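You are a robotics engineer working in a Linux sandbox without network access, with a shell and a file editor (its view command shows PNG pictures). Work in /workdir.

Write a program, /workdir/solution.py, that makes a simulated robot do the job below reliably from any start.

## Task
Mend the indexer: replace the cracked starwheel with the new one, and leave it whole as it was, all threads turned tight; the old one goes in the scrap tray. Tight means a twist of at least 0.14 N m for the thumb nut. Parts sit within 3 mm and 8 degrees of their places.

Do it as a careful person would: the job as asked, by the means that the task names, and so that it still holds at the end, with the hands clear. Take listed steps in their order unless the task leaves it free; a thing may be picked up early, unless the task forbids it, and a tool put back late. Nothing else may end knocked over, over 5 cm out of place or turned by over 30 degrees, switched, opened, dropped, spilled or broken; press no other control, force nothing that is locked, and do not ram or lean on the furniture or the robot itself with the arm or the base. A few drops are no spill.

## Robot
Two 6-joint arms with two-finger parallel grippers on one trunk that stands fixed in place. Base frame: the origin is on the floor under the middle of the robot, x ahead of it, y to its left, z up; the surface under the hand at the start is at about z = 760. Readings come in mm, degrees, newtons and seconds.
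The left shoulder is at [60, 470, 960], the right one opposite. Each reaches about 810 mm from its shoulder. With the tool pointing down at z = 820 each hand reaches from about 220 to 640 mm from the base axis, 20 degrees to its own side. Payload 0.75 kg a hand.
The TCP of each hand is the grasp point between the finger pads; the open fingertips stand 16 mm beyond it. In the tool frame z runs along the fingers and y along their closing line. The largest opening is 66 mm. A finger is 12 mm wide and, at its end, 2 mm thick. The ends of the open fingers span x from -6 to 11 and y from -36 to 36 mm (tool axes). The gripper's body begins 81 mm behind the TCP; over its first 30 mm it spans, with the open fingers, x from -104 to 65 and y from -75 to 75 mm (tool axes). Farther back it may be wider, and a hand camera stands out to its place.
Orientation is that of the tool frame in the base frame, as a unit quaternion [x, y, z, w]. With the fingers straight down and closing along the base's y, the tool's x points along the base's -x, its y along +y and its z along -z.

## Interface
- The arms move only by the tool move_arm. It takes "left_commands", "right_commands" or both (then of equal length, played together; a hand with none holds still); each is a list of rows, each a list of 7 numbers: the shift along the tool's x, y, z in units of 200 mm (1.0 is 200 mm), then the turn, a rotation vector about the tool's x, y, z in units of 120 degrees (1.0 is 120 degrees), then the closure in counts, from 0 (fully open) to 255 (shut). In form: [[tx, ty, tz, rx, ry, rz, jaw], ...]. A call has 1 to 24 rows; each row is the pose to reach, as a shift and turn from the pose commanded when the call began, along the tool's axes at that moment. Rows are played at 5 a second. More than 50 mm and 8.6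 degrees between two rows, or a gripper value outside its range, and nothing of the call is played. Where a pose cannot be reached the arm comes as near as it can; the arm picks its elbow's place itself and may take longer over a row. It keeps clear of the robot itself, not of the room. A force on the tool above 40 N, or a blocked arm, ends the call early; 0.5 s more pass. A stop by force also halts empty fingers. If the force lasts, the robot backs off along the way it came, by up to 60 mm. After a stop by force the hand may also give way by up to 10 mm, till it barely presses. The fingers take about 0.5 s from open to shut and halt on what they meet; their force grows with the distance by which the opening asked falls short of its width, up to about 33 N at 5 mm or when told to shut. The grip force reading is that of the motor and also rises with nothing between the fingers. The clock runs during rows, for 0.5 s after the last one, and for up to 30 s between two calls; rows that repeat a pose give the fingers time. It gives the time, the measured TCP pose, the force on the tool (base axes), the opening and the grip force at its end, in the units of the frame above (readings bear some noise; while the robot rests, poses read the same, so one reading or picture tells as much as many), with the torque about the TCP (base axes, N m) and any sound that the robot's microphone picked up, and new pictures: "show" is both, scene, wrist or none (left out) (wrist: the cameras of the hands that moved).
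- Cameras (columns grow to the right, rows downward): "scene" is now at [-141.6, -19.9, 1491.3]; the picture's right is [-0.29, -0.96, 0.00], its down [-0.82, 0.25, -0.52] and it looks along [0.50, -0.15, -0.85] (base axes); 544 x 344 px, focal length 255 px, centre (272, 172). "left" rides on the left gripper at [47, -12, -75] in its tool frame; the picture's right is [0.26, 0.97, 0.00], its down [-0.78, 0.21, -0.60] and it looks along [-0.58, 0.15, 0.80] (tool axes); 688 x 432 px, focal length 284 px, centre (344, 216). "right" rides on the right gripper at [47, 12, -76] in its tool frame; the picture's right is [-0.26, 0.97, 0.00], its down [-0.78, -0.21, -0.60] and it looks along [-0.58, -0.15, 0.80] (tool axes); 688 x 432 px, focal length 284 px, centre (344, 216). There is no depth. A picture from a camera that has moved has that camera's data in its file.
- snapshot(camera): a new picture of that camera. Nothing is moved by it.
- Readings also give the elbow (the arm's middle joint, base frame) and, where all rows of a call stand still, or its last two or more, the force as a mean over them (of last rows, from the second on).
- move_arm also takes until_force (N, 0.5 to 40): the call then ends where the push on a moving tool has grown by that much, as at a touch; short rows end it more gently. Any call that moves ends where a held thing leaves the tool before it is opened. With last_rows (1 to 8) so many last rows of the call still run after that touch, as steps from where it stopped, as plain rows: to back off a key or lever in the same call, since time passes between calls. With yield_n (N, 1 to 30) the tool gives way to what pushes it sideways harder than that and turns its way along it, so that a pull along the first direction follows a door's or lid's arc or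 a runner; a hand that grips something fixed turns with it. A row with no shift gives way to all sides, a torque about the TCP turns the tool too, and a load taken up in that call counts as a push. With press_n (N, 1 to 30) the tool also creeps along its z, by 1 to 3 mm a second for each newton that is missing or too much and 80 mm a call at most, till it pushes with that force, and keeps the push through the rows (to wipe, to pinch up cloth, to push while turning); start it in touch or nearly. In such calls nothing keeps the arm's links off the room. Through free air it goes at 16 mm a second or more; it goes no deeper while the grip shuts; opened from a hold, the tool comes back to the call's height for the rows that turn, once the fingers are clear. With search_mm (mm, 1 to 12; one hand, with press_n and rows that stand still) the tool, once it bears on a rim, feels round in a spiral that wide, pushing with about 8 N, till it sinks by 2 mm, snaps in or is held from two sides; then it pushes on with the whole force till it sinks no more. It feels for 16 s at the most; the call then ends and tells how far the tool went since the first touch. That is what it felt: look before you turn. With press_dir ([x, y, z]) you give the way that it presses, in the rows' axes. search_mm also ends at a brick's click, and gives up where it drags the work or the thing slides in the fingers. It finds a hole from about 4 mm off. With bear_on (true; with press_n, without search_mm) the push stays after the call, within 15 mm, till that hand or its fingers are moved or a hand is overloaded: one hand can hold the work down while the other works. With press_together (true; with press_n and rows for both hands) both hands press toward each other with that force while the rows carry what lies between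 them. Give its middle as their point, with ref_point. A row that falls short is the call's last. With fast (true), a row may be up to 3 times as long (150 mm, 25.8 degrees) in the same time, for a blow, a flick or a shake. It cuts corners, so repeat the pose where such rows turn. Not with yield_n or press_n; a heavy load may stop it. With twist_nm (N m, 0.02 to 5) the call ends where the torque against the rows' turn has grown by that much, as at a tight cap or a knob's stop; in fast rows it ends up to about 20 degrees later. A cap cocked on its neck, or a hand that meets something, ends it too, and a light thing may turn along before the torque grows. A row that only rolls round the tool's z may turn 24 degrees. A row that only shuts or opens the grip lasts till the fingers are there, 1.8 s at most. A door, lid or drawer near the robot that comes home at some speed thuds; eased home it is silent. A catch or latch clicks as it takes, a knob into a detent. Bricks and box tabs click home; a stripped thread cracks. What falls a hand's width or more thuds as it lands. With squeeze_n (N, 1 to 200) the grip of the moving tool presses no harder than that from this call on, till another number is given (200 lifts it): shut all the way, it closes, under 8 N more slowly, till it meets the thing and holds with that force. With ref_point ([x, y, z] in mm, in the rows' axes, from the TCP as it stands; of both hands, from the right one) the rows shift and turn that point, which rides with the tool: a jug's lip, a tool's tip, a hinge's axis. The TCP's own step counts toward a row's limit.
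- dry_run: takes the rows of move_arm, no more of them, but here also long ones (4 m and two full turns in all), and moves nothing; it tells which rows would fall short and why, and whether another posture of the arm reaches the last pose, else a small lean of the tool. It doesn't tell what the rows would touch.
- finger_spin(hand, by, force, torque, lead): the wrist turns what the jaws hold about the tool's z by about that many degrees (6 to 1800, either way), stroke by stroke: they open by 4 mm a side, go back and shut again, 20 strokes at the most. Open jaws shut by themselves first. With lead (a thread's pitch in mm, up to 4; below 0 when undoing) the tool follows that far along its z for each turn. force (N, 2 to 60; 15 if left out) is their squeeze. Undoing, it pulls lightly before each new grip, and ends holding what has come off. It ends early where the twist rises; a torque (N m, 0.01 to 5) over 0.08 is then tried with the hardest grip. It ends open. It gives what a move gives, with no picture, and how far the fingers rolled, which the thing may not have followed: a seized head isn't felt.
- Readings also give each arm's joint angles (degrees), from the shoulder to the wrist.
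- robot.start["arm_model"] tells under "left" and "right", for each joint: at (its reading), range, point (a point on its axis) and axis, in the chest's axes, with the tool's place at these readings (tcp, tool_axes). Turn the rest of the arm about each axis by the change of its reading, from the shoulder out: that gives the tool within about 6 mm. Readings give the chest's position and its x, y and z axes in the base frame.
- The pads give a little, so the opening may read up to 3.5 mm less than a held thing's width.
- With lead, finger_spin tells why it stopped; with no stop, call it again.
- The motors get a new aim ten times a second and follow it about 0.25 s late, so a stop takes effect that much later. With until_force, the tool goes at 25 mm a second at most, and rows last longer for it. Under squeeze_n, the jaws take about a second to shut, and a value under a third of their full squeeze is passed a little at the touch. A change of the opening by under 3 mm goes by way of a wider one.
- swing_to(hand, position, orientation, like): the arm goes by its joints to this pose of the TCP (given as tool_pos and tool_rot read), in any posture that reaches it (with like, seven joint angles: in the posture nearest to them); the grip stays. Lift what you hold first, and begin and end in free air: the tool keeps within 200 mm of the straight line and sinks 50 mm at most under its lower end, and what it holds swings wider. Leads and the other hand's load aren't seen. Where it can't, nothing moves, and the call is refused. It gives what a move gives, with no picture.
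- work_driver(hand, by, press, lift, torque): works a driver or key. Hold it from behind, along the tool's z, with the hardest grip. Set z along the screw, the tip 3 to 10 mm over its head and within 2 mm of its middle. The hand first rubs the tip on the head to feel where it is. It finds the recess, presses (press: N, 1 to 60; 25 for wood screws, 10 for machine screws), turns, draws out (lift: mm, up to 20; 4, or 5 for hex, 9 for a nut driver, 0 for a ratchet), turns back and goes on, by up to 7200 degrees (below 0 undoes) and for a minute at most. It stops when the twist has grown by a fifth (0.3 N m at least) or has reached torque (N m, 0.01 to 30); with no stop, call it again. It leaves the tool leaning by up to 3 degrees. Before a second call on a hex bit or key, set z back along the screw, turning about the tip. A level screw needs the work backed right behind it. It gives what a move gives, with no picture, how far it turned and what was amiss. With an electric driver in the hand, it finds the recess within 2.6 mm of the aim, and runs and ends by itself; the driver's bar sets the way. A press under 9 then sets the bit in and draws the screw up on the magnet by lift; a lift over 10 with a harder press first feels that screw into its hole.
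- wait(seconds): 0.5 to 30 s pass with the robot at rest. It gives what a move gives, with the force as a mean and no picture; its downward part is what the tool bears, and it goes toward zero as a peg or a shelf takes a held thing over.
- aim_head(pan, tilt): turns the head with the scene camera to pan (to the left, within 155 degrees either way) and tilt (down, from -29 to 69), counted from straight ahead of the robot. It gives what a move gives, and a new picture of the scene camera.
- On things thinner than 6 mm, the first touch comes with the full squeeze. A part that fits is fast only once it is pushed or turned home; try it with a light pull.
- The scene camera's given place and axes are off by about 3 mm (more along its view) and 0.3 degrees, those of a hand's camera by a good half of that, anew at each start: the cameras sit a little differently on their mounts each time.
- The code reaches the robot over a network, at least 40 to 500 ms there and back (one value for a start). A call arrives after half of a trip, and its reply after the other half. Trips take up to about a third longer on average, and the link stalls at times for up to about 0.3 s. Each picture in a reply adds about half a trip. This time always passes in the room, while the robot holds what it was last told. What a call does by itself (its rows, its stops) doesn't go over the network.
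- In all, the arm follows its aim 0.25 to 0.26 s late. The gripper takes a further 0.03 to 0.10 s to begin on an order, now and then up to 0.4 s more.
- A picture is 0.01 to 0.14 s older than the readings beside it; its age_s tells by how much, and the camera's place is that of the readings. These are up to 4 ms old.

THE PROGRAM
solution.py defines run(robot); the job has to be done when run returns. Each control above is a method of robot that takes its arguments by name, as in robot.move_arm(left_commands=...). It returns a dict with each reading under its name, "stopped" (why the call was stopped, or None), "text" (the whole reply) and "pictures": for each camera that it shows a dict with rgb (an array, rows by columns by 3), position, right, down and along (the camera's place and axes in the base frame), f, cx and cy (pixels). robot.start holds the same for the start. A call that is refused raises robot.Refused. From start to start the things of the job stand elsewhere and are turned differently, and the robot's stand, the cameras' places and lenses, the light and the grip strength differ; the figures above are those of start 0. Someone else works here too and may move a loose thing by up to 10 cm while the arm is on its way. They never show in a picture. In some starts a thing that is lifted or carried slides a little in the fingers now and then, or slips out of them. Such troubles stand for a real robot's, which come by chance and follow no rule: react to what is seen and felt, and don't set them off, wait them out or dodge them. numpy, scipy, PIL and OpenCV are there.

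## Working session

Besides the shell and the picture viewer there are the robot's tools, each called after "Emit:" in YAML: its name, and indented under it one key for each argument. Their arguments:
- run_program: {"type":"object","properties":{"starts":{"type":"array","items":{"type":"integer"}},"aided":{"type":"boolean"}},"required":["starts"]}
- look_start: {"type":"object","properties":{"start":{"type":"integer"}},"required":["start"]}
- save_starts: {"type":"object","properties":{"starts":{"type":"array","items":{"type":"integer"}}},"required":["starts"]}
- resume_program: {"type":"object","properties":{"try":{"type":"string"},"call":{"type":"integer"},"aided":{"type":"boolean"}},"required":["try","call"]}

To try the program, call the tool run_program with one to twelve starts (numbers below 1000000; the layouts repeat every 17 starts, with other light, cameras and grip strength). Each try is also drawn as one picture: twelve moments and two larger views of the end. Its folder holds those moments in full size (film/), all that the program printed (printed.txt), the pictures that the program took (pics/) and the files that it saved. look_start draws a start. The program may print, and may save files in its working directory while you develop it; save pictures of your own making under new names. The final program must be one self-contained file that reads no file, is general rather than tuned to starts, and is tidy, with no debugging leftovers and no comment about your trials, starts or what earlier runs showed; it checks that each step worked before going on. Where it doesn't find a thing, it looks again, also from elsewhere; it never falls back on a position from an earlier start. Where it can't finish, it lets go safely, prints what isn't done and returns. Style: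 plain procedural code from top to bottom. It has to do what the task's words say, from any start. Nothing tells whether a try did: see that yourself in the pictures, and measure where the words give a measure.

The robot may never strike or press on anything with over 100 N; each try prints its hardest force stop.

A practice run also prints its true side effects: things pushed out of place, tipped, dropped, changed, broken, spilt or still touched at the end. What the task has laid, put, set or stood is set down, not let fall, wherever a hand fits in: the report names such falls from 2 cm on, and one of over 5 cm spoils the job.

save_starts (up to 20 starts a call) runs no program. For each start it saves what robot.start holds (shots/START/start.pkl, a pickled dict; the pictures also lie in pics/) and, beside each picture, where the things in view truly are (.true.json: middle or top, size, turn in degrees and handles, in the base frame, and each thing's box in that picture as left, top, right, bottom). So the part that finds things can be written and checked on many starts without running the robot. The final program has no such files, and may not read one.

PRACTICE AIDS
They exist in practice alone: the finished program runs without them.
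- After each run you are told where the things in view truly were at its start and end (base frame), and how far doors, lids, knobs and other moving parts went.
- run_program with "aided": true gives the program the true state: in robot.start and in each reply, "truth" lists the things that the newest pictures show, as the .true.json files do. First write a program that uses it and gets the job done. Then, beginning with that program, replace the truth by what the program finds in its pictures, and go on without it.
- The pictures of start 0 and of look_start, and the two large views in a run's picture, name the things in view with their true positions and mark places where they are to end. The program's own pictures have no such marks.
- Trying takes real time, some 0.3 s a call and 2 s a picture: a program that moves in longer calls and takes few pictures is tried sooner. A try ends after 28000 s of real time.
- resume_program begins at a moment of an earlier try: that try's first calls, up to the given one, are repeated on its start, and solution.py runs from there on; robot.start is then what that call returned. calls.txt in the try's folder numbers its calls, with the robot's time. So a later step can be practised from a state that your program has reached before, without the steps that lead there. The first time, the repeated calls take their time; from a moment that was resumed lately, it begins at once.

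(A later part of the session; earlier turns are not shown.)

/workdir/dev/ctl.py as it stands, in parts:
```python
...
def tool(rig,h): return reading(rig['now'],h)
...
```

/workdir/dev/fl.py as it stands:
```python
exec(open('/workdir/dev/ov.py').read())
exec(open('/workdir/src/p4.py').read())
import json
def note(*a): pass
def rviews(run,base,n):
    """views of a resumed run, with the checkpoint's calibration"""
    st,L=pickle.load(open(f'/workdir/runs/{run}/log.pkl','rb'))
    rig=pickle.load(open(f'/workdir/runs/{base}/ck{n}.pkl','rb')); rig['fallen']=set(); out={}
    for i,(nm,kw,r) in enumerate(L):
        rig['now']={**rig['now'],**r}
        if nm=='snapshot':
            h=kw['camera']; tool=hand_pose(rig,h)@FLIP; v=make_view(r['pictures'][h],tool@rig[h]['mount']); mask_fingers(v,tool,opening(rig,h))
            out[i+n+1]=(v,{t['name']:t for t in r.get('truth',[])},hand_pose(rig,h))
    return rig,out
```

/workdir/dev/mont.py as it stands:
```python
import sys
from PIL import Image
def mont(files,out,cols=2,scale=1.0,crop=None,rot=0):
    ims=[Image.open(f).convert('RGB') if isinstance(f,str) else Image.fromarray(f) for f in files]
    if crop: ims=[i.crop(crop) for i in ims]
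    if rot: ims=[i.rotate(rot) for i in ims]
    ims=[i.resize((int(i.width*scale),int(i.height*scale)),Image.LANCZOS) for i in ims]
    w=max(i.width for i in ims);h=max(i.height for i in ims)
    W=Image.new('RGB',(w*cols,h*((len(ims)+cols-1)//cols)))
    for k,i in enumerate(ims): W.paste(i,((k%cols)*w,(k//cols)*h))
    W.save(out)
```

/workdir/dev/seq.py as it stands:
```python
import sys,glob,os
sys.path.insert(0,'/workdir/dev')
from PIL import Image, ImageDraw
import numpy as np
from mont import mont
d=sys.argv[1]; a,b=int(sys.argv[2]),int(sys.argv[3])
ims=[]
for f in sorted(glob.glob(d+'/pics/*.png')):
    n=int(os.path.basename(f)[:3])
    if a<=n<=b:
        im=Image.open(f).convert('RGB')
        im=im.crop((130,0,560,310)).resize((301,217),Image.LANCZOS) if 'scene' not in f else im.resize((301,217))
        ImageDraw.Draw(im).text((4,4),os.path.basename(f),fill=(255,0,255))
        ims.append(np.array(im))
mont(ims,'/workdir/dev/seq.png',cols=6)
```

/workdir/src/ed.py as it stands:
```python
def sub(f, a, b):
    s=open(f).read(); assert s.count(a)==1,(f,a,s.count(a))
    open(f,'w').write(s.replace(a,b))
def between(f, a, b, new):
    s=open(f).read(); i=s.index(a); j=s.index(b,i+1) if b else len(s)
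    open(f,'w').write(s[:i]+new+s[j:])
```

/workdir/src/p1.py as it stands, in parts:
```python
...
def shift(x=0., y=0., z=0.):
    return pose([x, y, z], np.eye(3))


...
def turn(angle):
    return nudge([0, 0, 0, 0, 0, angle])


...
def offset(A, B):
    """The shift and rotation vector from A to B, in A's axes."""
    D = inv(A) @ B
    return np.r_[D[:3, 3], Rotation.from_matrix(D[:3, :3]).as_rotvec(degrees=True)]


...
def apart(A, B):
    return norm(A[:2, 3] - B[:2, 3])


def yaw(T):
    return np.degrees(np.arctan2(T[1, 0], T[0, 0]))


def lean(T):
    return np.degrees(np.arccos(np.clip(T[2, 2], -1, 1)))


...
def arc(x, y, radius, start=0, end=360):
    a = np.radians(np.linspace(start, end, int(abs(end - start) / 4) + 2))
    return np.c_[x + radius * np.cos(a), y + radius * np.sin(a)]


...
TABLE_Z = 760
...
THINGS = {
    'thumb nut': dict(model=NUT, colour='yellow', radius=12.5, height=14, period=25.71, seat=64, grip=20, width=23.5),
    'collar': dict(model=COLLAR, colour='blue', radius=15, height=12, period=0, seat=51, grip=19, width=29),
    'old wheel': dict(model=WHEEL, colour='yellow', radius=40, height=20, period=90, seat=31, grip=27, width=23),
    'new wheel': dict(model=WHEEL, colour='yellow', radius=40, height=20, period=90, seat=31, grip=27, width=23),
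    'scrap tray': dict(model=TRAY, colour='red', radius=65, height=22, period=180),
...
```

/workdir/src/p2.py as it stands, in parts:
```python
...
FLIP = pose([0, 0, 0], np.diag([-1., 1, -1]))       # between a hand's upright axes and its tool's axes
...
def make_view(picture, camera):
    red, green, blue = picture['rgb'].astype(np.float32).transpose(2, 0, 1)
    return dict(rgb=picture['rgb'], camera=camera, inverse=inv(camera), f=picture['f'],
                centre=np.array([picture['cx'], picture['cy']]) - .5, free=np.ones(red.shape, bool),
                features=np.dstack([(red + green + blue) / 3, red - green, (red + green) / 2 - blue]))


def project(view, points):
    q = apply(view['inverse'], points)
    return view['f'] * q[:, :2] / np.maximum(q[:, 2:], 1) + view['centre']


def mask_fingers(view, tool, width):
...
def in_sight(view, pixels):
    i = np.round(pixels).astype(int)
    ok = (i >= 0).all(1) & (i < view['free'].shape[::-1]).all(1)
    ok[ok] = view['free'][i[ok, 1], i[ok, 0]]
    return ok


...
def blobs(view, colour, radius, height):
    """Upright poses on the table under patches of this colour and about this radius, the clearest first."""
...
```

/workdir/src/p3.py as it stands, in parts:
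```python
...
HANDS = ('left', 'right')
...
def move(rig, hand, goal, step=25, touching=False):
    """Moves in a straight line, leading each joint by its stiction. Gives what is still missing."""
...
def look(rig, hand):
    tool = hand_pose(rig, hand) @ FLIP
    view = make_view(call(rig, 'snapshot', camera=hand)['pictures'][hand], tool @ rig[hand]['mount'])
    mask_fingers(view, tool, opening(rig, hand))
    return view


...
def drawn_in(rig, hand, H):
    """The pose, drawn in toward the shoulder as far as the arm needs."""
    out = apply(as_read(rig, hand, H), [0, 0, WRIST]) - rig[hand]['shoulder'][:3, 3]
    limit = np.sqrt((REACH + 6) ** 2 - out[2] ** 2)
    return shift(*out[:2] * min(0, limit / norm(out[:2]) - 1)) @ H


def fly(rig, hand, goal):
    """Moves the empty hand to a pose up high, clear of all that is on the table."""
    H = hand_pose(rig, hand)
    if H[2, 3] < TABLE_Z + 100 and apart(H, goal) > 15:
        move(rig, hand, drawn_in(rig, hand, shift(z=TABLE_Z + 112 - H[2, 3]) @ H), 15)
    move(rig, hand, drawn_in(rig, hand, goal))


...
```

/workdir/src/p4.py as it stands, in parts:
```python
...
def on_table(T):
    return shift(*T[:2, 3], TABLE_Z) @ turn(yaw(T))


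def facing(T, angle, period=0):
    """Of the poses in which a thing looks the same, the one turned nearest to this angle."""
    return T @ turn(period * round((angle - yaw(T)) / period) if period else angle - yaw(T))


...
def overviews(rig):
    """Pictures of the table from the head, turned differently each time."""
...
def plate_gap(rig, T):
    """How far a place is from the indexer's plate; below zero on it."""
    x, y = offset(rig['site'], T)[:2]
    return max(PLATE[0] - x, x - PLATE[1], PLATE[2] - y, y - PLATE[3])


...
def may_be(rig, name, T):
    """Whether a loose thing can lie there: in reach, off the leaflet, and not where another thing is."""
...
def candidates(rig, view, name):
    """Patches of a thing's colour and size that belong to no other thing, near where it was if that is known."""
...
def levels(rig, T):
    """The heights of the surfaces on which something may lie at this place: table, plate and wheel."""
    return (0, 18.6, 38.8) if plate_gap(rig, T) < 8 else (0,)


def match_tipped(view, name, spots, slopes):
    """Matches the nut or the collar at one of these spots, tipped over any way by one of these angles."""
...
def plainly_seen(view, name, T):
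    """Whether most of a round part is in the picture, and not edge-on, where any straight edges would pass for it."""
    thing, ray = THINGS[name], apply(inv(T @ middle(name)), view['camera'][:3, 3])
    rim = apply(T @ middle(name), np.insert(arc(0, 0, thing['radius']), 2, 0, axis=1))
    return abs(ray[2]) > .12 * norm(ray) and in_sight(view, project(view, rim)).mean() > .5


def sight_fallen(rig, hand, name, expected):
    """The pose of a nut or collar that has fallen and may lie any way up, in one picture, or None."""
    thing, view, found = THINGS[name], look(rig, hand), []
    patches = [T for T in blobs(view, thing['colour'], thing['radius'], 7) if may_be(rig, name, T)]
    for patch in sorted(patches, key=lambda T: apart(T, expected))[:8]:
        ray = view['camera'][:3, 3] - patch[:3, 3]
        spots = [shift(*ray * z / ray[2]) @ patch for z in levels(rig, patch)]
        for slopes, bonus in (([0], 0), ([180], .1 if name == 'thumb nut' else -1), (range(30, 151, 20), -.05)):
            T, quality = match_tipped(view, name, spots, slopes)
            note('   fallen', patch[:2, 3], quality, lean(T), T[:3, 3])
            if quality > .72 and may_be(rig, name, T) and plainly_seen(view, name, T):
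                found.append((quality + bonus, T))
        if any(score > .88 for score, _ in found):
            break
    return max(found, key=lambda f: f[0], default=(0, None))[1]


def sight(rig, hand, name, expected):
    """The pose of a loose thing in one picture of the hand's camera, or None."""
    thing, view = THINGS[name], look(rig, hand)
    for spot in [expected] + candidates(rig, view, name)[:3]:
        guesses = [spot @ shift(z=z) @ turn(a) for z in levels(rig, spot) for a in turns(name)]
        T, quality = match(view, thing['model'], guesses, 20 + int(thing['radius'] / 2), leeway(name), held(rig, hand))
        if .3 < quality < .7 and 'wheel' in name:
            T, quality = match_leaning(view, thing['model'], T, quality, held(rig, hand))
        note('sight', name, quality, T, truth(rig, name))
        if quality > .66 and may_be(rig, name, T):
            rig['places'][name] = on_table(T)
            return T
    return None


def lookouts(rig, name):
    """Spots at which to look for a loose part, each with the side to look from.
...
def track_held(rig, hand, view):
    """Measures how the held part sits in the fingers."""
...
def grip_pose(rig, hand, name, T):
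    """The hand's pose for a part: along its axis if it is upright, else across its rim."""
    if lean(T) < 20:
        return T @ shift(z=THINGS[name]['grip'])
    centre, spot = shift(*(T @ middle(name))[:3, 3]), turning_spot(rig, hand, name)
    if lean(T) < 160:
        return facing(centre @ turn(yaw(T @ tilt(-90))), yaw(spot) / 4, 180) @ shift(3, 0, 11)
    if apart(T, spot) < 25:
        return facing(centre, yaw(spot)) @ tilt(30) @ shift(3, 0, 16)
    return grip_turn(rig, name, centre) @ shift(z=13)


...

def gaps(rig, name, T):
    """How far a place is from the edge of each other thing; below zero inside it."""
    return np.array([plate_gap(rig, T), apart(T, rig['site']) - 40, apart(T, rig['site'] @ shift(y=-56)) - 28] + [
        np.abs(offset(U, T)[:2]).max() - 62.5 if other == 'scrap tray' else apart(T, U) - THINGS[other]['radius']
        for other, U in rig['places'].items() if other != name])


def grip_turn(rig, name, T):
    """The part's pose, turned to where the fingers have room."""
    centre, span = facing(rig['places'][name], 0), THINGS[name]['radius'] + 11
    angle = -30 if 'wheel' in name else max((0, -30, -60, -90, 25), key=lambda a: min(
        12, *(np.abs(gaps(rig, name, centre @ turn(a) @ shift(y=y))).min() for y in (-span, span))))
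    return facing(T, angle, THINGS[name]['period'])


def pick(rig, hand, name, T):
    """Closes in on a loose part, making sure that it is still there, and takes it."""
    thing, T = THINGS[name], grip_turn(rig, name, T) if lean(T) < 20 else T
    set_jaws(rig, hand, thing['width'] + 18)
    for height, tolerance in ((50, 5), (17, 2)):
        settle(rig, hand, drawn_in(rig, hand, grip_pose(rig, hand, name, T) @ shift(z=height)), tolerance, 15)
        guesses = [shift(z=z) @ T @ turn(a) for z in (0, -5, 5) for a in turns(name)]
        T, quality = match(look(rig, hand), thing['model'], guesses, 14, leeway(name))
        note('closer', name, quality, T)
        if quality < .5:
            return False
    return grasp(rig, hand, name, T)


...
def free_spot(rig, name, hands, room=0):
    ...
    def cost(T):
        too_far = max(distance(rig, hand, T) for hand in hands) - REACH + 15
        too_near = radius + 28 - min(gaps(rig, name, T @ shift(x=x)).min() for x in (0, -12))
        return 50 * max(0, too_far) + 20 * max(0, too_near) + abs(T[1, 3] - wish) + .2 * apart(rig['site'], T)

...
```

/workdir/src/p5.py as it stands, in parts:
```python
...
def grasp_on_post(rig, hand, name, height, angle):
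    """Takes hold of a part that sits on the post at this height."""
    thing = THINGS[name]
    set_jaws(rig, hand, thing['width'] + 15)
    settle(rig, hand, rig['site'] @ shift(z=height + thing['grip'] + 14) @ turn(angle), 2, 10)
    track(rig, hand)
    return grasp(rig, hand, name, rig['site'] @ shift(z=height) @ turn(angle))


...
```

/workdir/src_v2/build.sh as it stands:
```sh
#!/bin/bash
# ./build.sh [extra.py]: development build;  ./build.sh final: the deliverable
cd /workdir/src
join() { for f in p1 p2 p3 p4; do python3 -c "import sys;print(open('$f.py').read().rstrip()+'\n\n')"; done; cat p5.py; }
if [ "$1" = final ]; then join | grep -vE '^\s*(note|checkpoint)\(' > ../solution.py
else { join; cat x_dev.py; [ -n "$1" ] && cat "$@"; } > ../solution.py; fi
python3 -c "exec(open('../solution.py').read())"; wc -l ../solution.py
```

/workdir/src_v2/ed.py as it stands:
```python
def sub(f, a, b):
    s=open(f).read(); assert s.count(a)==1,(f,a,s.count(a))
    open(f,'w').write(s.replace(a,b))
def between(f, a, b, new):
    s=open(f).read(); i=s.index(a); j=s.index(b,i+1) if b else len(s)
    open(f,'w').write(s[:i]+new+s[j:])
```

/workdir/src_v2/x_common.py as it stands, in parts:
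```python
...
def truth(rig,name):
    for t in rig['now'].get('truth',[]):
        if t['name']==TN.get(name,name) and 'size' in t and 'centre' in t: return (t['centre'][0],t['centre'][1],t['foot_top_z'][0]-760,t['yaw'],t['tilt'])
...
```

View /workdir/dev/seq.png

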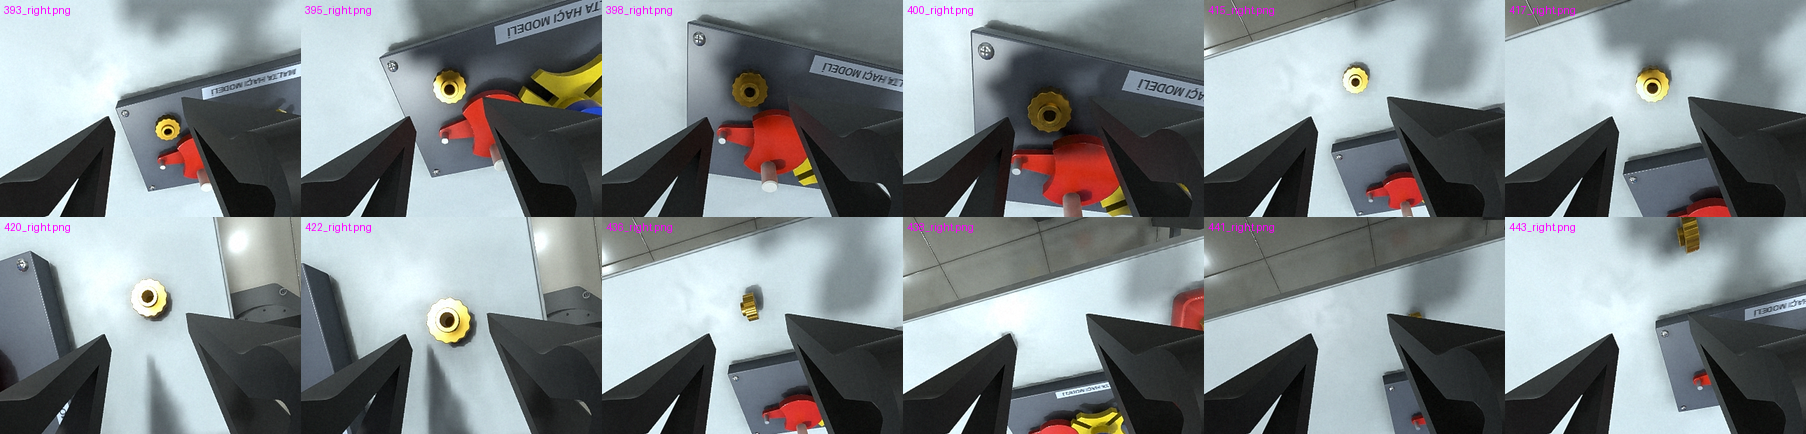

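```bash
cd /workdir; cat > dev/t8.py <<'E'
exec(open('/workdir/dev/fl.py').read())
import itertools
rig=pickle.load(open('/workdir/runs/022_start106/ck288.pkl','rb'))
st=pickle.load(open('/workdir/runs/022_start106/log.pkl','rb'))[0]
x,y=np.mgrid[-130:131:5,-130:131:5]; P=np.c_[x.ravel(),y.ravel(),np.full(x.size,7.)]; r=np.hypot(P[:,0],P[:,1]); w=np.exp(-(r/80)**2/2)*(r<130); w/=w.sum()
ring=np.insert(arc(0,0,12.5)[::8],2,0,axis=1)
def cover(h,s,width=40):
    H=shift(s[0],s[1],125)@turn(s[2]); tool=H@FLIP; v=make_view(st['pictures'][h],tool@rig[h]['mount']); mask_fingers(v,tool,width)
    return np.mean([in_sight(v,project(v,P+d)) for d in ring],0)>.75
S=[(a,b,c) for a in (-50,-10,20,50,80) for b in (-60,-30,0,30,60) for c in (-55,0,55)]
C={h:{s:cover(h,s) for s in S} for h in HANDS}
i0=r.argmin()
for h in HANDS:
    c=C[h]; first=(-10,0,0)
    print(h,'now',[round(float(w@np.any([cover(h,s) for s in [(-10,0,0),(-50,60,0),(-50,-60,0),(40,-40,0)][:k]],0)),2) for k in (1,2,3,4)])
best=[]
for a,b in itertools.combinations([s for s in S if C['left'][s][i0] and C['right'][s][i0]],2):
    best.append((min(w@(C[h][first]|C[h][a]|C[h][b]) for h in HANDS),a,b))
print(sorted(best)[::-1][:12])
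for L in ([(-10,0,0),(20,30,55),(20,-30,-55)],[(-10,0,0),(0,0,55),(0,0,-55)],[(-10,0,0),(0,0,55),(0,0,-55),(70,0,0)]):
  for wd in (40,60): print(L,wd,[round(float(w@np.any([cover(h,s,wd) for s in L],0)),2) for h in HANDS])
E
python3 dev/t8.py
```

```text
left now [0.56, 0.74, 0.95, 0.96]
right now [0.57, 0.87, 0.95, 0.97]
[(np.float64(0.9610076588920909), (-50, -60, 55), (20, -30, 55)), (np.float64(0.9573813059365799), (-50, -60, 55), (-10, 0, 55)), (np.float64(0.954480882828025), (50, -60, 55), (50, 60, -55)), (np.float64(0.9529613254621797), (-10, -30, 55), (20, 30, -55)), (np.float64(0.9527581430261591), (20, -30, 55), (20, 30, -55)), (np.float64(0.9507506353312104), (-50, -60, 55), (-50, 60, -55)), (np.float64(0.9474853793693783), (-10, 0, -55), (-10, 0, 55)), (np.float64(0.9474495218715001), (-50, -60, 55), (50, -60, 55)), (np.float64(0.9467215775629034), (-10, 30, -55), (20, -30, 55)), (np.float64(0.9456290954252213), (-50, 60, -55), (20, 30, -55)), (np.float64(0.9451125328404528), (-50, -30, -55), (-50, 60, -55)), (np.float64(0.9431499768060626), (-10, -30, 55), (-10, 30, -55))]
[(-10, 0, 0), (20, 30, 55), (20, -30, -55)] 40 [0.85, 0.87]
[(-10, 0, 0), (20, 30, 55), (20, -30, -55)] 60 [0.86, 0.88]
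[(-10, 0, 0), (0, 0, 55), (0, 0, -55)] 40 [0.95, 0.96]
[(-10, 0, 0), (0, 0, 55), (0, 0, -55)] 60 [0.94, 0.95]
[(-10, 0, 0), (0, 0, 55), (0, 0, -55), (70, 0, 0)] 40 [0.95, 0.96]
[(-10, 0, 0), (0, 0, 55), (0, 0, -55), (70, 0, 0)] 60 [0.94, 0.95]
```

```bash
cd /workdir; python3 - <<'E'
import json,glob
for s in (0,4,5,6,15,1):
    f=glob.glob(f'/workdir/shots/{s}/pics/*scene.true.json')[0]
    d=json.load(open(f)); d=d if isinstance(d,list) else d.get('things',d)
    post=[t for t in d if t['name']=='thumb nut'][0]['centre']
    for t in d:
        if 'leaflet' in t['name'] or t['name']=='new starwheel': print(s,post,{k:v for k,v in t.items() if k!='box'})
E
```

```text
0 [410.0, 12.0, 831.0] {'name': 'new starwheel', 'centre': [362.0, -214.0, 770.0], 'size': [69.0, 69.0, 20.0], 'yaw': 16.0, 'tilt': 0, 'foot_top_z': [760.0, 780.0]}
0 [410.0, 12.0, 831.0] {'name': 'indexer leaflet', 'centre': [501.0, 325.0, 893.0], 'size': [420.0, 193.0, 265.0], 'yaw': -90.0, 'tilt': 0, 'foot_top_z': [760.0, 1025.0]}
4 [460.0, -38.0, 831.0] {'name': 'new starwheel', 'centre': [480.0, -241.0, 770.0], 'size': [69.0, 69.0, 20.0], 'yaw': -161.0, 'tilt': 0, 'foot_top_z': [760.0, 780.0]}
4 [460.0, -38.0, 831.0] {'name': 'indexer leaflet', 'centre': [545.0, 297.0, 893.0], 'size': [420.0, 193.0, 265.0], 'yaw': -91.0, 'tilt': 0, 'foot_top_z': [760.0, 1025.0]}
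5 [410.0, 62.0, 831.0] {'name': 'new starwheel', 'centre': [332.0, -176.0, 770.0], 'size': [69.0, 69.0, 20.0], 'yaw': 133.0, 'tilt': 0, 'foot_top_z': [760.0, 780.0]}
5 [410.0, 62.0, 831.0] {'name': 'indexer leaflet', 'centre': [499.0, 359.0, 893.0], 'size': [420.0, 193.0, 265.0], 'yaw': -90.0, 'tilt': 0, 'foot_top_z': [760.0, 1025.0]}
6 [410.0, 112.0, 831.0] {'name': 'new starwheel', 'centre': [438.0, -118.0, 770.0], 'size': [69.0, 69.0, 20.0], 'yaw': -16.0, 'tilt': 0, 'foot_top_z': [760.0, 780.0]}
6 [410.0, 112.0, 831.0] {'name': 'indexer leaflet', 'centre': [497.0, 426.0, 893.0], 'size': [420.0, 193.0, 265.0], 'yaw': -89.0, 'tilt': 0, 'foot_top_z': [760.0, 1025.0]}
15 [460.0, 62.0, 831.0] {'name': 'new starwheel', 'centre': [480.0, -116.0, 770.0], 'size': [69.0, 69.0, 20.0], 'yaw': 36.0, 'tilt': 0, 'foot_top_z': [760.0, 780.0]}
15 [460.0, 62.0, 831.0] {'name': 'indexer leaflet', 'centre': [551.0, 375.0, 893.0], 'size': [420.0, 193.0, 265.0], 'yaw': -90.0, 'tilt': 0, 'foot_top_z': [760.0, 1025.0]}
1 [410.0, -38.0, 831.0] {'name': 'new starwheel', 'centre': [378.0, -336.0, 770.0], 'size': [69.0, 69.0, 20.0], 'yaw': -124.0, 'tilt': 0, 'foot_top_z': [760.0, 780.0]}
1 [410.0, -38.0, 831.0] {'name': 'indexer leaflet', 'centre': [494.0, 272.0, 893.0], 'size': [420.0, 193.0, 265.0], 'yaw': -89.0, 'tilt': 0, 'foot_top_z': [760.0, 1025.0]}
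```

View /workdir/start0/pics/000_scene.png

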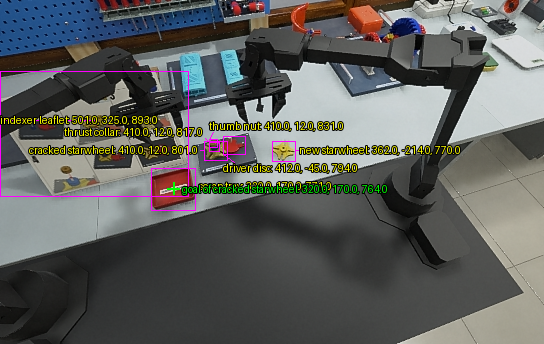

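```bash
cd /workdir/src; cat > /tmp/e.py <<'E'
from ed import *
between('p4.py','def lookouts(','def track_held(','''def lookouts(rig, name):
    """Spots at which to look for a loose part, each with a turn of the hand, whose fingers hide some of the view.

    First comes the place where it was last seen, then each patch of its colour that the head sees."""
    last, patches = rig['places'][name], []
    for angle in (0, -55, 55):
        yield last, angle
    for view in overviews(rig):
        patches += [T for T in candidates(rig, view, name)[:3] if all(apart(T, U) > 25 for U in patches)]
    for T in patches:
        yield T, 0
        yield T, -55


def locate(rig, hand, name):
    """The pose of a loose part, or None if it is at none of its lookouts."""
    for spot, angle in lookouts(rig, name):
        fly(rig, hand, facing(spot, angle) @ shift(-10, 0, 125))
        T = (sight_fallen if name in rig['fallen'] else sight)(rig, hand, name, spot)
        if T is not None and name in rig['fallen']:
            angle = yaw(grip_pose(rig, hand, name, T)) if 20 < lean(T) < 160 else angle
            move(rig, hand, drawn_in(rig, hand, shift(*T[:3, 3] + [0, 0, 65]) @ turn(angle)), 15)
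            T = sight_fallen(rig, hand, name, T)
        if T is not None:
            rig['places'][name] = on_table(T)
            note('located', name, lean(T), T[:3, 3], truth(rig, name))
            return T
    return None


''')
E
PYTHONPATH=. python3 /tmp/e.py; ./build.sh x8.py;  echo '{"seed":4,"count":10,"run":"022_start106","n":288,"wild":0.7}' > ../dev/cfg.json
```

```text
1384 ../solution.py
```

Emit:
resume_program:
  try: "022_start106"
  call: 288
  aided: true

```text
start 106: the program ran to its end; ended at 907 s after 286 calls; force stops 0; side effects: none; picture: runs/032_start106/film.png
truly, at the start (base frame, mm): new starwheel middle [480.0, -241.0, 770.0], turned -161.0 degrees; thrust collar middle [460.0, -38.0, 817.0], turned -90.0 degrees; thumb nut middle [460.0, -38.0, 831.0], turned -90.0 degrees; cracked starwheel middle [460.0, -38.0, 801.0], turned -90.0 degrees; scrap tray top [370.0, 120.0, 764.0], turned -90.0 degrees; scrap tray middle [370.0, 120.0, 771.0], turned -90.0 degrees; driver disc middle [462.0, -95.0, 794.0], turned to 0.0 degrees (shut 0.0, open 360.0); indexer leaflet middle [545.0, 297.0, 893.0], turned -91.0 degrees
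truly, at the end (base frame, mm): new starwheel middle [460.0, -38.0, 801.0], turned -91.0 degrees; thrust collar middle [460.0, -38.0, 817.0], turned -82.0 degrees; thumb nut middle [417.0, -75.0, 786.0], turned 118.0 degrees; cracked starwheel middle [369.0, 120.0, 774.0], turned -91.0 degrees; scrap tray top [370.0, 120.0, 764.0], turned -90.0 degrees; driver disc middle [462.0, -95.0, 794.0], turned to 11.6 degrees (shut 0.0, open 360.0); scrap tray middle [370.0, 120.0, 771.0], turned -90.0 degrees; indexer leaflet middle [545.0, 297.0, 893.0], turned -91.0 degrees
truly, parts that move: driver disc turns from 0 (shut) to 360 (open) degrees: 0 at the start, -5.7 to 11.6 on the way, 11.6 at the end
0 call 303 dropped at [  3.8   1.  106.5] landed (array([-104.2,  -73.8]), (0.0, -12.0, 0))
   recovered in 14 calls; tilt now (0,)
1 call 321 dropped at [  0.6   0.2 107.6] landed (array([-107.2,  -77.8]), (0.0, -18.0, 0))
   recovered in 16 calls; tilt now (0,)
2 call 342 dropped at [-96.9 -81.2  90.8] landed (array([-37.2, -88.8]), (19.0, -174.0, 180))
   recovered in 76 calls; tilt now (3,)
3 call 423 dropped at [-96.7 -78.8  91.3] landed (array([-47.2, -39.8]), (19.0, 118.0, 180))
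FAILED 4 the thumb nut could not be picked up 574
```

```bash
cd /workdir; awk '$1>=420' runs/032_start106/notes.txt | grep -v '  fallen' | cut -c1-170 | head -50; ls runs/032_start106/pics | grep png | sed -n 30,50p | tr '\n' ' '
```

```text
429 located thumb nut 2.17 [421.6 -71.4 775.4] (417.0, -75.0, 19.0, 118.0, 180)
432 closer thumb nut 0.78 [421.8 -72.2 773.6  -1.4  -1.6 -23.8]
435 closer thumb nut 0.72 [421.9 -72.1 773.3  -1.3  -1.5 -24. ]
436       move r [422.8 -67.4 812.4] [ -1.2  -4.2 -19.1  -1.1   0.9  -0.3] [-4.7, -3.3, 20.5] 40.30
442 located thumb nut 178.31 [421.2 -71.8 792.9] (417.0, -75.0, 19.0, 118.0, 180)
445 closer thumb nut 0.78 [421.  -72.4 791.7  -6.3 179.    2.3]
448 closer thumb nut 0.78 [420.8 -71.7 794.1  -4.1 179.1   2.3]
449       move r [421.2 -68.  806.9] [-0.3 -3.5 -8.8 -0.5  0.7 -0.3] [-1.7, 0.0, 10.8] 41.40
455 located thumb nut 178.54 [421.2 -71.7 792.9] (417.0, -75.0, 19.0, 118.0, 180)
458 closer thumb nut 0.80 [420.8 -71.7 793.7  -3.9 179.3   2. ]
461 closer thumb nut 0.82 [421.1 -71.  795.   -3.8 179.3   2. ]
468 located thumb nut 178.12 [421.  -71.9 792.9] (417.0, -75.0, 19.0, 118.0, 180)
471 closer thumb nut 0.84 [421.5 -71.5 792.3  -4.  178.9   2.4]
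473 closer thumb nut 0.83 [420.6 -71.6 793.7  -3.7 178.9   2.4]
480 located thumb nut 179.85 [421.5 -71.8 792.7] (417.0, -75.0, 19.0, 118.0, 180)
483 closer thumb nut 0.90 [421.8 -71.6 792.3  -3.4 179.9   0.2]
485 closer thumb nut 0.88 [421.4 -71.5 792.3  -3.3 179.8   0.1]
486       move r [423.5 -70.3 812.8] [ -2.   -1.2 -16.6  -0.4   0.5  -0. ] [-4.8, -6.5, 20.7] 39.50
492 located thumb nut 178.85 [421.  -71.6 793.2] (417.0, -75.0, 19.0, 118.0, 180)
495 closer thumb nut 0.83 [ 421.2  -71.8  793.3    3.2 -179.9   -1.8]
498 closer thumb nut 0.80 [420.3 -71.5 794.9  -3.3 179.9   1.7]
505 located thumb nut 179.77 [421.  -71.8 792.9] (417.0, -75.0, 19.0, 118.0, 180)
508 closer thumb nut 0.80 [ 421.2  -71.5  793.6    2.8 -179.8   -0.3]
510 closer thumb nut 0.82 [ 420.7  -71.5  793.9    3.3 -179.9   -0.3]
511       move r [420.4 -67.7 805.7] [ 0.4 -3.8 -7.8 -0.7  0.6  0.1] [-1.3, 0.5, 9.0] 41.00
517 located thumb nut 179.29 [421.2 -71.4 792.8] (417.0, -75.0, 19.0, 118.0, 180)
520 closer thumb nut 0.77 [420.6 -71.6 793.9  -3.8 179.9   1. ]
522 closer thumb nut 0.85 [420.4 -71.6 794.3  -3.1 179.8   1. ]
529 located thumb nut 179.06 [421.2 -71.9 792.8] (417.0, -75.0, 19.0, 118.0, 180)
532 closer thumb nut 0.85 [421.2 -71.4 792.6  -3.1 179.5   1.2]
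534 closer thumb nut 0.83 [420.8 -71.7 793.7  -3.4 179.4   1.3]
535       move r [420.2 -66.8 804.8] [ 0.7 -4.8 -7.1 -0.7  0.5 -0.5] [-2.6, -0.3, 9.9] 41.00
541 located thumb nut 179.40 [421.1 -71.4 793.2] (417.0, -75.0, 19.0, 118.0, 180)
544 closer thumb nut 0.78 [421.7 -70.2 793.8  -2.4 179.9   0.9]
546 closer thumb nut 0.80 [420.5 -71.6 794.3  -3.2 179.8   0.9]
547       move r [420.7 -67.2 806.1] [-0.2 -4.4 -7.8 -0.7  0.5 -0.6] [-0.4, 1.3, 10.8] 41.00
553 located thumb nut 179.13 [421.2 -71.8 793.1] (417.0, -75.0, 19.0, 118.0, 180)
556 closer thumb nut 0.80 [421.2 -71.9 792.6  -4.  179.9   1.3]
558 closer thumb nut 0.84 [420.3 -71.8 794.7  -4.  179.9   1.3]
565 located thumb nut 179.79 [421.4 -71.7 792.8] (417.0, -75.0, 19.0, 118.0, 180)
568 closer thumb nut 0.87 [ 420.8  -71.5  793.5    3.6 -180.    -0.4]
571 closer thumb nut 0.83 [420.8 -71.7 794.3  -3.2 179.9   0.4]
450_right.png 463_right.png 465_right.png 468_right.png 470_right.png 480_right.png 482_right.png 484_right.png 487_right.png 490_right.png 495_right.png 497_right.png 501_right.png 504_right.png 509_right.png 511_right.png 514_right.png 517_right.png 522_right.png 524_right.png 528_right.png 
```

```bash
cd /workdir; awk '$1>=424 && $1<=442' runs/032_start106/notes.txt | cut -c1-120 | head -40; python3 dev/seq.py runs/032_start106 478 498
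```

```text
425    fallen [496. -92.] 0.42 1.38 [478.1 -85.3 795.2]
425    fallen [496. -92.] 0.30 178.27 [ 509.7 -102.2  775.7]
425    fallen [496. -92.] 0.44 86.31 [ 500.  -111.3  771.2]
425    fallen [394.  92.] 0.34 0.43 [388.2  95.3 755.9]
425    fallen [394.  92.] 0.39 176.79 [391.9  91.2 774. ]
425    fallen [394.  92.] 0.61 72.54 [376.3  84.6 769.9]
427    fallen [430. -70.] 0.84 0.61 [421.6 -71.8 774.6]
427    fallen [430. -70.] 0.90 179.10 [421.8 -71.7 793. ]
427    fallen [430. -70.] 0.79 23.02 [430.6 -73.1 765.4]
429    fallen [422. -78.] 0.81 2.17 [421.6 -71.4 775.4]
429    fallen [422. -78.] 0.70 177.39 [421.  -70.8 794. ]
429    fallen [422. -78.] 0.73 25.39 [422.8 -76.  776.5]
429    fallen [470. -62.] 0.43 1.92 [464.2 -62.5 774.3]
429    fallen [470. -62.] 0.38 176.86 [463.9 -62.8 791.9]
429    fallen [470. -62.] 0.66 69.79 [454.4 -53.3 771.1]
429    fallen [446. -20.] 0.25 0.60 [449.1 -17.6 755.8]
429    fallen [446. -20.] 0.23 179.02 [449.5 -12.3 773.1]
429    fallen [446. -20.] 0.65 76.54 [439.2 -24.9 771.1]
429    fallen [514. -60.] 0.35 0.70 [504.5 -61.  774.3]
429    fallen [514. -60.] 0.31 179.29 [507.5 -58.2 774.7]
429    fallen [514. -60.] 1.00 109.73 [490.8 -65.9 815.3]
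429 located thumb nut 2.17 [421.6 -71.4 775.4] (417.0, -75.0, 19.0, 118.0, 180)
432 closer thumb nut 0.78 [421.8 -72.2 773.6  -1.4  -1.6 -23.8]
435 closer thumb nut 0.72 [421.9 -72.1 773.3  -1.3  -1.5 -24. ]
436       move r [422.8 -67.4 812.4] [ -1.2  -4.2 -19.1  -1.1   0.9  -0.3] [-4.7, -3.3, 20.5] 40.30
440    fallen [426. -68.] 0.85 1.36 [420.8 -71.9 773.8]
440    fallen [426. -68.] 0.88 179.25 [421.1 -71.7 792.3]
440    fallen [426. -68.] 0.79 25.16 [429.8 -72.6 766.2]
442    fallen [424. -72.] 0.79 0.83 [421.3 -71.5 774.6]
442    fallen [424. -72.] 0.88 178.31 [421.2 -71.8 792.9]
442    fallen [424. -72.] 0.71 23.21 [425.8 -72.  776. ]
442 located thumb nut 178.31 [421.2 -71.8 792.9] (417.0, -75.0, 19.0, 118.0, 180)
```

View /workdir/dev/seq.png

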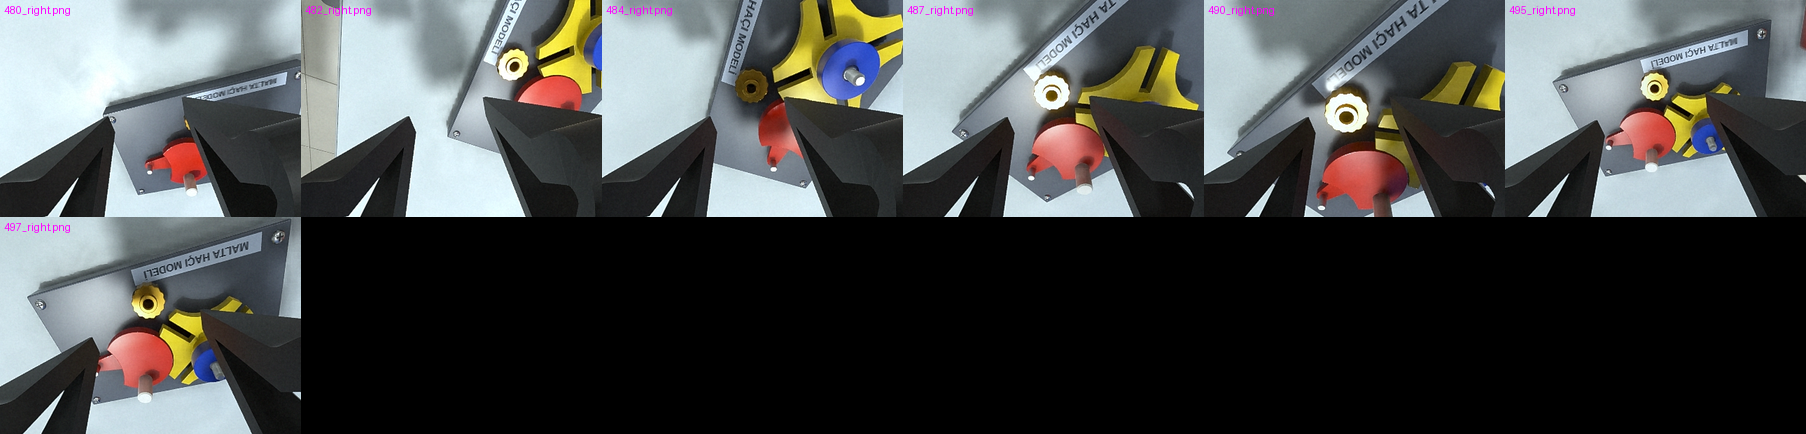

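```bash
cd /workdir; cat > dev/t9.py <<'E'
exec(open('/workdir/dev/fl.py').read())
from multiprocessing import Pool
RUNS=[('026_start209','025_start209',263),('028_start209','025_start209',263),('029_start209','025_start209',263),('030_start107','022_start107',253),('031_start106','022_start106',288),('032_start106','022_start106',288)]
def one(a):
    rig,V=rviews(*a); out=[]; name='thumb nut'
    for k,(v,t,H) in V.items():
        t=t.get(name)
        if not t or t['tilt'] not in (0,180) or t['centre'][2]>800: continue
        c=np.array(t['centre'])+[4,3,0]; h=H[2,3]-c[2]
        if not 25<h<135 or apart(H,shift(*c))>100: continue
        spot=shift(c[0],c[1],c[2]-7)
        U,qu=match_tipped(v,name,[spot],[0]); D,qd=match_tipped(v,name,[spot],[180])
        if max(qu,qd)<.7 or not plainly_seen(v,name,U): continue
        for key in ('maps','features'): pass
        v.pop('maps',None)
        out.append((a[0],k,t['tilt'],h,qu,qd,U,D,v))
    return out
R=sum(Pool(2).map(one,RUNS),[]); pickle.dump(R,open('/tmp/ud.pkl','wb'))
for tl in (0,180):
    print(tl,sorted((round(r[5]-r[4],2),int(r[3])) for r in R if r[2]==tl))
E
OMP_NUM_THREADS=1 python3 dev/t9.py | sed 's/np.float64//g; s/[()]//g'
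```

```text
0 [-0.37, 118, -0.34, 27, -0.34, 30, -0.34, 117, -0.33, 27, -0.33, 28, -0.33, 28, -0.33, 30, -0.32, 25, -0.32, 26, -0.32, 27, -0.32, 27, -0.32, 28, -0.32, 29, -0.32, 29, -0.32, 29, -0.32, 30, -0.32, 30, -0.32, 53, -0.32, 65, -0.32, 67, -0.31, 26, -0.31, 64, -0.31, 64, -0.3, 27, -0.3, 30, -0.3, 31, -0.3, 55, -0.3, 57, -0.3, 58, -0.3, 63, -0.3, 63, -0.3, 120, -0.29, 28, -0.29, 51, -0.29, 55, -0.29, 55, -0.29, 55, -0.29, 56, -0.29, 57, -0.29, 57, -0.29, 57, -0.29, 57, -0.29, 57, -0.29, 59, -0.29, 61, -0.29, 62, -0.29, 62, -0.29, 63, -0.29, 64, -0.29, 64, -0.29, 116, -0.29, 118, -0.29, 120, -0.28, 29, -0.28, 56, -0.28, 58, -0.28, 60, -0.28, 113, -0.28, 120, -0.28, 120, -0.28, 122, -0.27, 28, -0.27, 58, -0.27, 60, -0.27, 111, -0.27, 112, -0.27, 112, -0.27, 112, -0.27, 120, -0.26, 60, -0.26, 63, -0.26, 65, -0.26, 111, -0.26, 121, -0.26, 121, -0.25, 58, -0.25, 58, -0.25, 59, -0.25, 110, -0.24, 59, -0.23, 56]
180 [-0.12, 120, -0.1, 72, -0.08, 48, -0.08, 121, -0.07, 63, -0.06, 50, -0.06, 61, -0.06, 70, -0.06, 92, -0.06, 121, -0.05, 118, -0.05, 120, -0.05, 120, -0.04, 61, -0.04, 71, -0.03, 116, -0.03, 122, -0.02, 59, -0.02, 63, -0.02, 82, -0.02, 120, -0.01, 60, -0.01, 60, -0.01, 63, -0.01, 69, -0.01, 70, -0.01, 93, -0.0, 59, -0.0, 59, -0.0, 71, 0.0, 83, 0.0, 117, 0.0, 121, 0.01, 26, 0.01, 61, 0.01, 64, 0.01, 101, 0.01, 118, 0.01, 119, 0.01, 120, 0.02, 28, 0.02, 29, 0.02, 61, 0.02, 61, 0.02, 83, 0.02, 84, 0.02, 97, 0.02, 99, 0.02, 99, 0.02, 120, 0.03, 29, 0.03, 51, 0.03, 60, 0.03, 98, 0.04, 29, 0.04, 56, 0.04, 66, 0.04, 70, 0.04, 72, 0.04, 73, 0.04, 77, 0.04, 92, 0.04, 94, 0.04, 98, 0.04, 100, 0.05, 27, 0.05, 28, 0.05, 29, 0.05, 29, 0.05, 29, 0.05, 30, 0.05, 59, 0.05, 62, 0.05, 70, 0.05, 73, 0.05, 97, 0.05, 100, 0.05, 119, 0.06, 25, 0.06, 28, 0.06, 29, 0.06, 49, 0.06,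 58, 0.06, 60, 0.06, 70, 0.06, 71, 0.06, 72, 0.06, 77, 0.06, 83, 0.06, 98, 0.06, 98, 0.06, 99, 0.06, 100, 0.06, 103, 0.07, 27, 0.07, 28, 0.07, 69, 0.07, 71, 0.07, 71, 0.07, 71, 0.07, 72, 0.07, 72, 0.07, 96, 0.07, 99, 0.08, 26, 0.08, 29, 0.08, 65, 0.08, 72, 0.08, 98, 0.09, 25, 0.09, 28, 0.09, 32, 0.09, 61, 0.09, 71, 0.09, 71, 0.09, 72, 0.09, 100, 0.1, 27, 0.1, 31, 0.11, 69, 0.26, 63]
```

```bash
cd /workdir/src; cat > /tmp/e.py <<'E'
from ed import *
between('p4.py','def sight_fallen(','def sight(','''def sight_fallen(rig, hand, name, expected):
    """The pose of a nut or collar that has fallen and may lie any way up, in one picture, or None."""
    thing, view, found = THINGS[name], look(rig, hand), []
    patches = [T for T in blobs(view, thing['colour'], thing['radius'], 7) if may_be(rig, name, T)]
    for patch in sorted(patches, key=lambda T: apart(T, expected))[:8]:
        ray = view['camera'][:3, 3] - patch[:3, 3]
        spots = [shift(*ray * z / ray[2]) @ patch for z in levels(rig, patch)]
        flat, flipped, tipped = (match_tipped(view, name, spots, slopes) for slopes in ([0], [180], range(30, 151, 20)))
        note('   fallen', patch[:2, 3], flat[1], flipped[1], tipped[1], lean(tipped[0]), tipped[0][:3, 3])
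        if name == 'thumb nut' and flipped[1] > flat[1] - .17:      # its boss may show only faintly
            flat = flipped[0], max(flat[1], flipped[1])
        found += [(T, quality) for T, quality in (flat, (tipped[0], tipped[1] - .05))
                  if quality > .7 and may_be(rig, name, T) and plainly_seen(view, name, T)]
        if any(quality > .82 for _, quality in found):
            break
    return max(found, key=lambda f: f[1], default=(None, 0))[0]


''')
between('p4.py','def gaps(','def pick(','''def gaps(rig, name, T):
    """How far a place is from the edge of each other thing that it does not lie on; below zero inside it."""
    plate = [plate_gap(rig, T)] if T[2, 3] < TABLE_Z + 12 else []
    return plate + [apart(T, rig['site']) - 40, apart(T, rig['site'] @ shift(y=-56)) - 28] + [
        np.abs(offset(U, T)[:2]).max() - 62.5 if other == 'scrap tray' else apart(T, U) - THINGS[other]['radius']
        for other, U in rig['places'].items() if other != name]


def grip_turn(rig, name, T):
    """The part's pose, turned to where the fingers have room."""
    span = THINGS[name]['radius'] + 11

    def room(angle):
        return min(15, *(min(gaps(rig, name, shift(*T[:3, 3]) @ turn(angle) @ shift(y=y))) for y in (-span, span)))

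    angle = -30 if 'wheel' in name else max(sorted(range(-100, 80, 10), key=abs), key=room)
    return facing(T, angle, THINGS[name]['period'] * ('wheel' in name))


''')
sub('p4.py',"min(gaps(rig, name, T @ shift(x=x)).min() for x in (0, -12))","min(gaps(rig, name, T) + gaps(rig, name, T @ shift(x=-12)))")
E
PYTHONPATH=. python3 /tmp/e.py; grep -n "period" p4.py p5.py
```

```text
p4.py:8:def facing(T, angle, period=0):
p4.py:10:    return T @ turn(period * round((angle - yaw(T)) / period) if period else angle - yaw(T))
p4.py:15:    period = THINGS[name]['period']
p4.py:16:    return np.arange(-period / 2, period / 2, 6) if period else [0]
p4.py:222:        arm['hold'] = facing(inv(H) @ T, 0, thing['period'])
p4.py:253:    return facing(T, yaw(site), thing['period']) if quality > .5 else None
p4.py:322:    return facing(T, angle, THINGS[name]['period'] * ('wheel' in name))
```

```bash
cd /workdir/src; cat > /tmp/e.py <<'E'
from ed import *
between('p4.py','def grip_turn(','def pick(','''def grip_turn(rig, name, T):
    """The turn of the hand at which its fingers have room beside a part."""
    span = THINGS[name]['radius'] + 11

    def room(angle):
        return min(15, *(min(gaps(rig, name, shift(*T[:3, 3]) @ turn(angle) @ shift(y=y))) for y in (-span, span)))

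    return -30 if 'wheel' in name else max(sorted(range(-100, 80, 10), key=abs), key=room)


''')
sub('p4.py',"    return grip_turn(rig, name, centre) @ shift(z=13)","    return centre @ turn(grip_turn(rig, name, centre)) @ shift(z=13)")
sub('p4.py',"""    thing, T = THINGS[name], grip_turn(rig, name, T) if lean(T) < 20 else T
""","""    thing = THINGS[name]
    if lean(T) < 20:
        T = facing(T, grip_turn(rig, name, T), thing['period'])
""")
E
PYTHONPATH=. python3 /tmp/e.py; ./build.sh x8.py;  echo '{"seed":5,"count":12,"run":"022_start106","n":288,"wild":0.8}' > ../dev/cfg.json
```

```text
1390 ../solution.py
```

Emit:
resume_program:
  try: "022_start106"
  call: 288
  aided: true

```text
start 106: the program ran to its end; ended at 505 s after 34 calls; force stops 0; side effects: geneva nut on the floor; picture: runs/033_start106/film.png
truly, at the start (base frame, mm): new starwheel middle [480.0, -241.0, 770.0], turned -161.0 degrees; thrust collar middle [460.0, -38.0, 817.0], turned -90.0 degrees; thumb nut middle [460.0, -38.0, 831.0], turned -90.0 degrees; cracked starwheel middle [460.0, -38.0, 801.0], turned -90.0 degrees; scrap tray top [370.0, 120.0, 764.0], turned -90.0 degrees; scrap tray middle [370.0, 120.0, 771.0], turned -90.0 degrees; driver disc middle [462.0, -95.0, 794.0], turned to 0.0 degrees (shut 0.0, open 360.0); indexer leaflet middle [545.0, 297.0, 893.0], turned -91.0 degrees
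truly, at the end (base frame, mm): new starwheel middle [460.0, -38.0, 801.0], turned -91.0 degrees; thrust collar middle [460.0, -38.0, 817.0], turned -82.0 degrees; cracked starwheel middle [369.0, 120.0, 774.0], turned -91.0 degrees; scrap tray top [370.0, 120.0, 764.0], turned -90.0 degrees; driver disc middle [462.0, -95.0, 794.0], turned to 0.5 degrees (shut 0.0, open 360.0); scrap tray middle [370.0, 120.0, 771.0], turned -90.0 degrees; indexer leaflet middle [545.0, 297.0, 893.0], turned -91.0 degrees
truly, parts that move: driver disc turns from 0 (shut) to 360 (open) degrees: 0 at the start, 0 to 0.5 on the way, 0.5 at the end
0 call 302 dropped at [ -0.6   1.2 107.7] landed (array([-98.2, -68.8]), (0.0, -16.0, 0))
   recovered in 15 calls; tilt now (0,)
FLOOR
```

```bash
cd /workdir; echo '{"seed":6,"count":12,"run":"022_start106","n":288,"wild":0.8}' > dev/cfg.json
```

```text
(no output)
```

Emit:
resume_program:
  try: "022_start106"
  call: 288
  aided: true

```text
start 106: the program crashed; ended at 2495 s after 1076 calls; force stops 0; side effects: none; picture: runs/034_start106/film.png
truly, at the start (base frame, mm): new starwheel middle [480.0, -241.0, 770.0], turned -161.0 degrees; thrust collar middle [460.0, -38.0, 817.0], turned -90.0 degrees; thumb nut middle [460.0, -38.0, 831.0], turned -90.0 degrees; cracked starwheel middle [460.0, -38.0, 801.0], turned -90.0 degrees; scrap tray top [370.0, 120.0, 764.0], turned -90.0 degrees; scrap tray middle [370.0, 120.0, 771.0], turned -90.0 degrees; driver disc middle [462.0, -95.0, 794.0], turned to 0.0 degrees (shut 0.0, open 360.0); indexer leaflet middle [545.0, 297.0, 893.0], turned -91.0 degrees
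truly, at the end (base frame, mm): new starwheel middle [460.0, -38.0, 801.0], turned -91.0 degrees; thrust collar middle [460.0, -38.0, 817.0], turned -82.0 degrees; thumb nut middle [378.0, -7.0, 772.0], turned -148.0 degrees; cracked starwheel middle [369.0, 120.0, 774.0], turned -91.0 degrees; scrap tray top [370.0, 120.0, 764.0], turned -90.0 degrees; driver disc middle [462.0, -95.0, 794.0], turned to 0.5 degrees (shut 0.0, open 360.0); scrap tray middle [370.0, 120.0, 771.0], turned -90.0 degrees; indexer leaflet middle [545.0, 297.0, 893.0], turned -91.0 degrees
truly, parts that move: driver disc turns from 0 (shut) to 360 (open) degrees: 0 at the start, 0 to 0.5 on the way, 0.5 at the end
0 call 305 dropped at [-95.9 -79.1  92.1] landed (array([-117.2,  -80.8]), (0.0, -30.0, 180))
   recovered in 52 calls; tilt now (2,)
1 call 362 dropped at [-95.1 -79.9  91.3] landed (array([-62.2, -40.8]), (19.0, 160.0, 180))
   recovered in 79 calls; tilt now (0,)
2 call 446 dropped at [-95.9 -78.2  90.6] landed (array([-39.2, -87.8]), (19.0, 107.0, 180))
   recovered in 71 calls; tilt now (0,)
3 call 522 dropped at [-97.5 -77.6  90.7] landed (array([ -49.2, -111.8]), (19.0, -107.0, 180))
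   recovered in 74 calls; tilt now (1,)
4 call 601 dropped at [-96.3 -78.5  90.1] landed (array([-61.2, -38.8]), (19.0, -150.0, 180))
   recovered in 76 calls; tilt now (0,)
5 call 682 dropped at [-96.9 -79.9  91.4] landed (array([ -98.2, -126.8]), (0.0, -69.0, 180))
   recovered in 75 calls; tilt now (1,)
6 call 761 dropped at [  0.7   1.5 107.1] landed (array([-167.2, -118.8]), (0.0, -53.0, 180))
   recovered in 79 calls; tilt now (1,)
7 call 845 dropped at [-96.4 -80.4  90.1] landed (array([-173.2, -130.8]), (0.0, -180.0, 180))
   recovered in 79 calls; tilt now (0,)
8 call 929 dropped at [-97.9 -79.3  89.9] landed (array([-61.2, -52.8]), (19.0, 64.0, 180))
   recovered in 78 calls; tilt now (0,)
9 call 1012 dropped at [-97.1 -76.1  96. ] landed (array([-104.2,   -1.8]), (0.0, -86.0, 0))
   recovered in 10 calls; tilt now (0,)
10 call 1027 dropped at [-96.5 -80.1  89.1] landed (array([-172.2, -101.8]), (0.0, -48.0, 180))
   recovered in 75 calls; tilt now (1,)
11 call 1107 dropped at [-96.5 -80.1  92.2] landed (array([-86.2,  28.2]), (-2.0, -148.0, 90))
Traceback (most recent call last):
  File "solution.py", line 1350, in run
    try: main(L)
         ~~~~^^^
  File "solution.py", line 1390, in main
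    fetch(rig,h,name); set_down(rig,h,free_spot(rig,name,[h])); clear_hands(rig)
    ~~~~~^^^^^^^^^^^^
  File "solution.py", line 1217, in fetch
    raise RuntimeError(f'the {name} could not be picked up')
RuntimeError: the thumb nut could not be picked up
```

```bash
cd /workdir; echo '{"seed":7,"count":12,"run":"022_start103","n":242,"wild":0.7,"name":"collar"}' > dev/cfg.json
```

```text
(no output)
```

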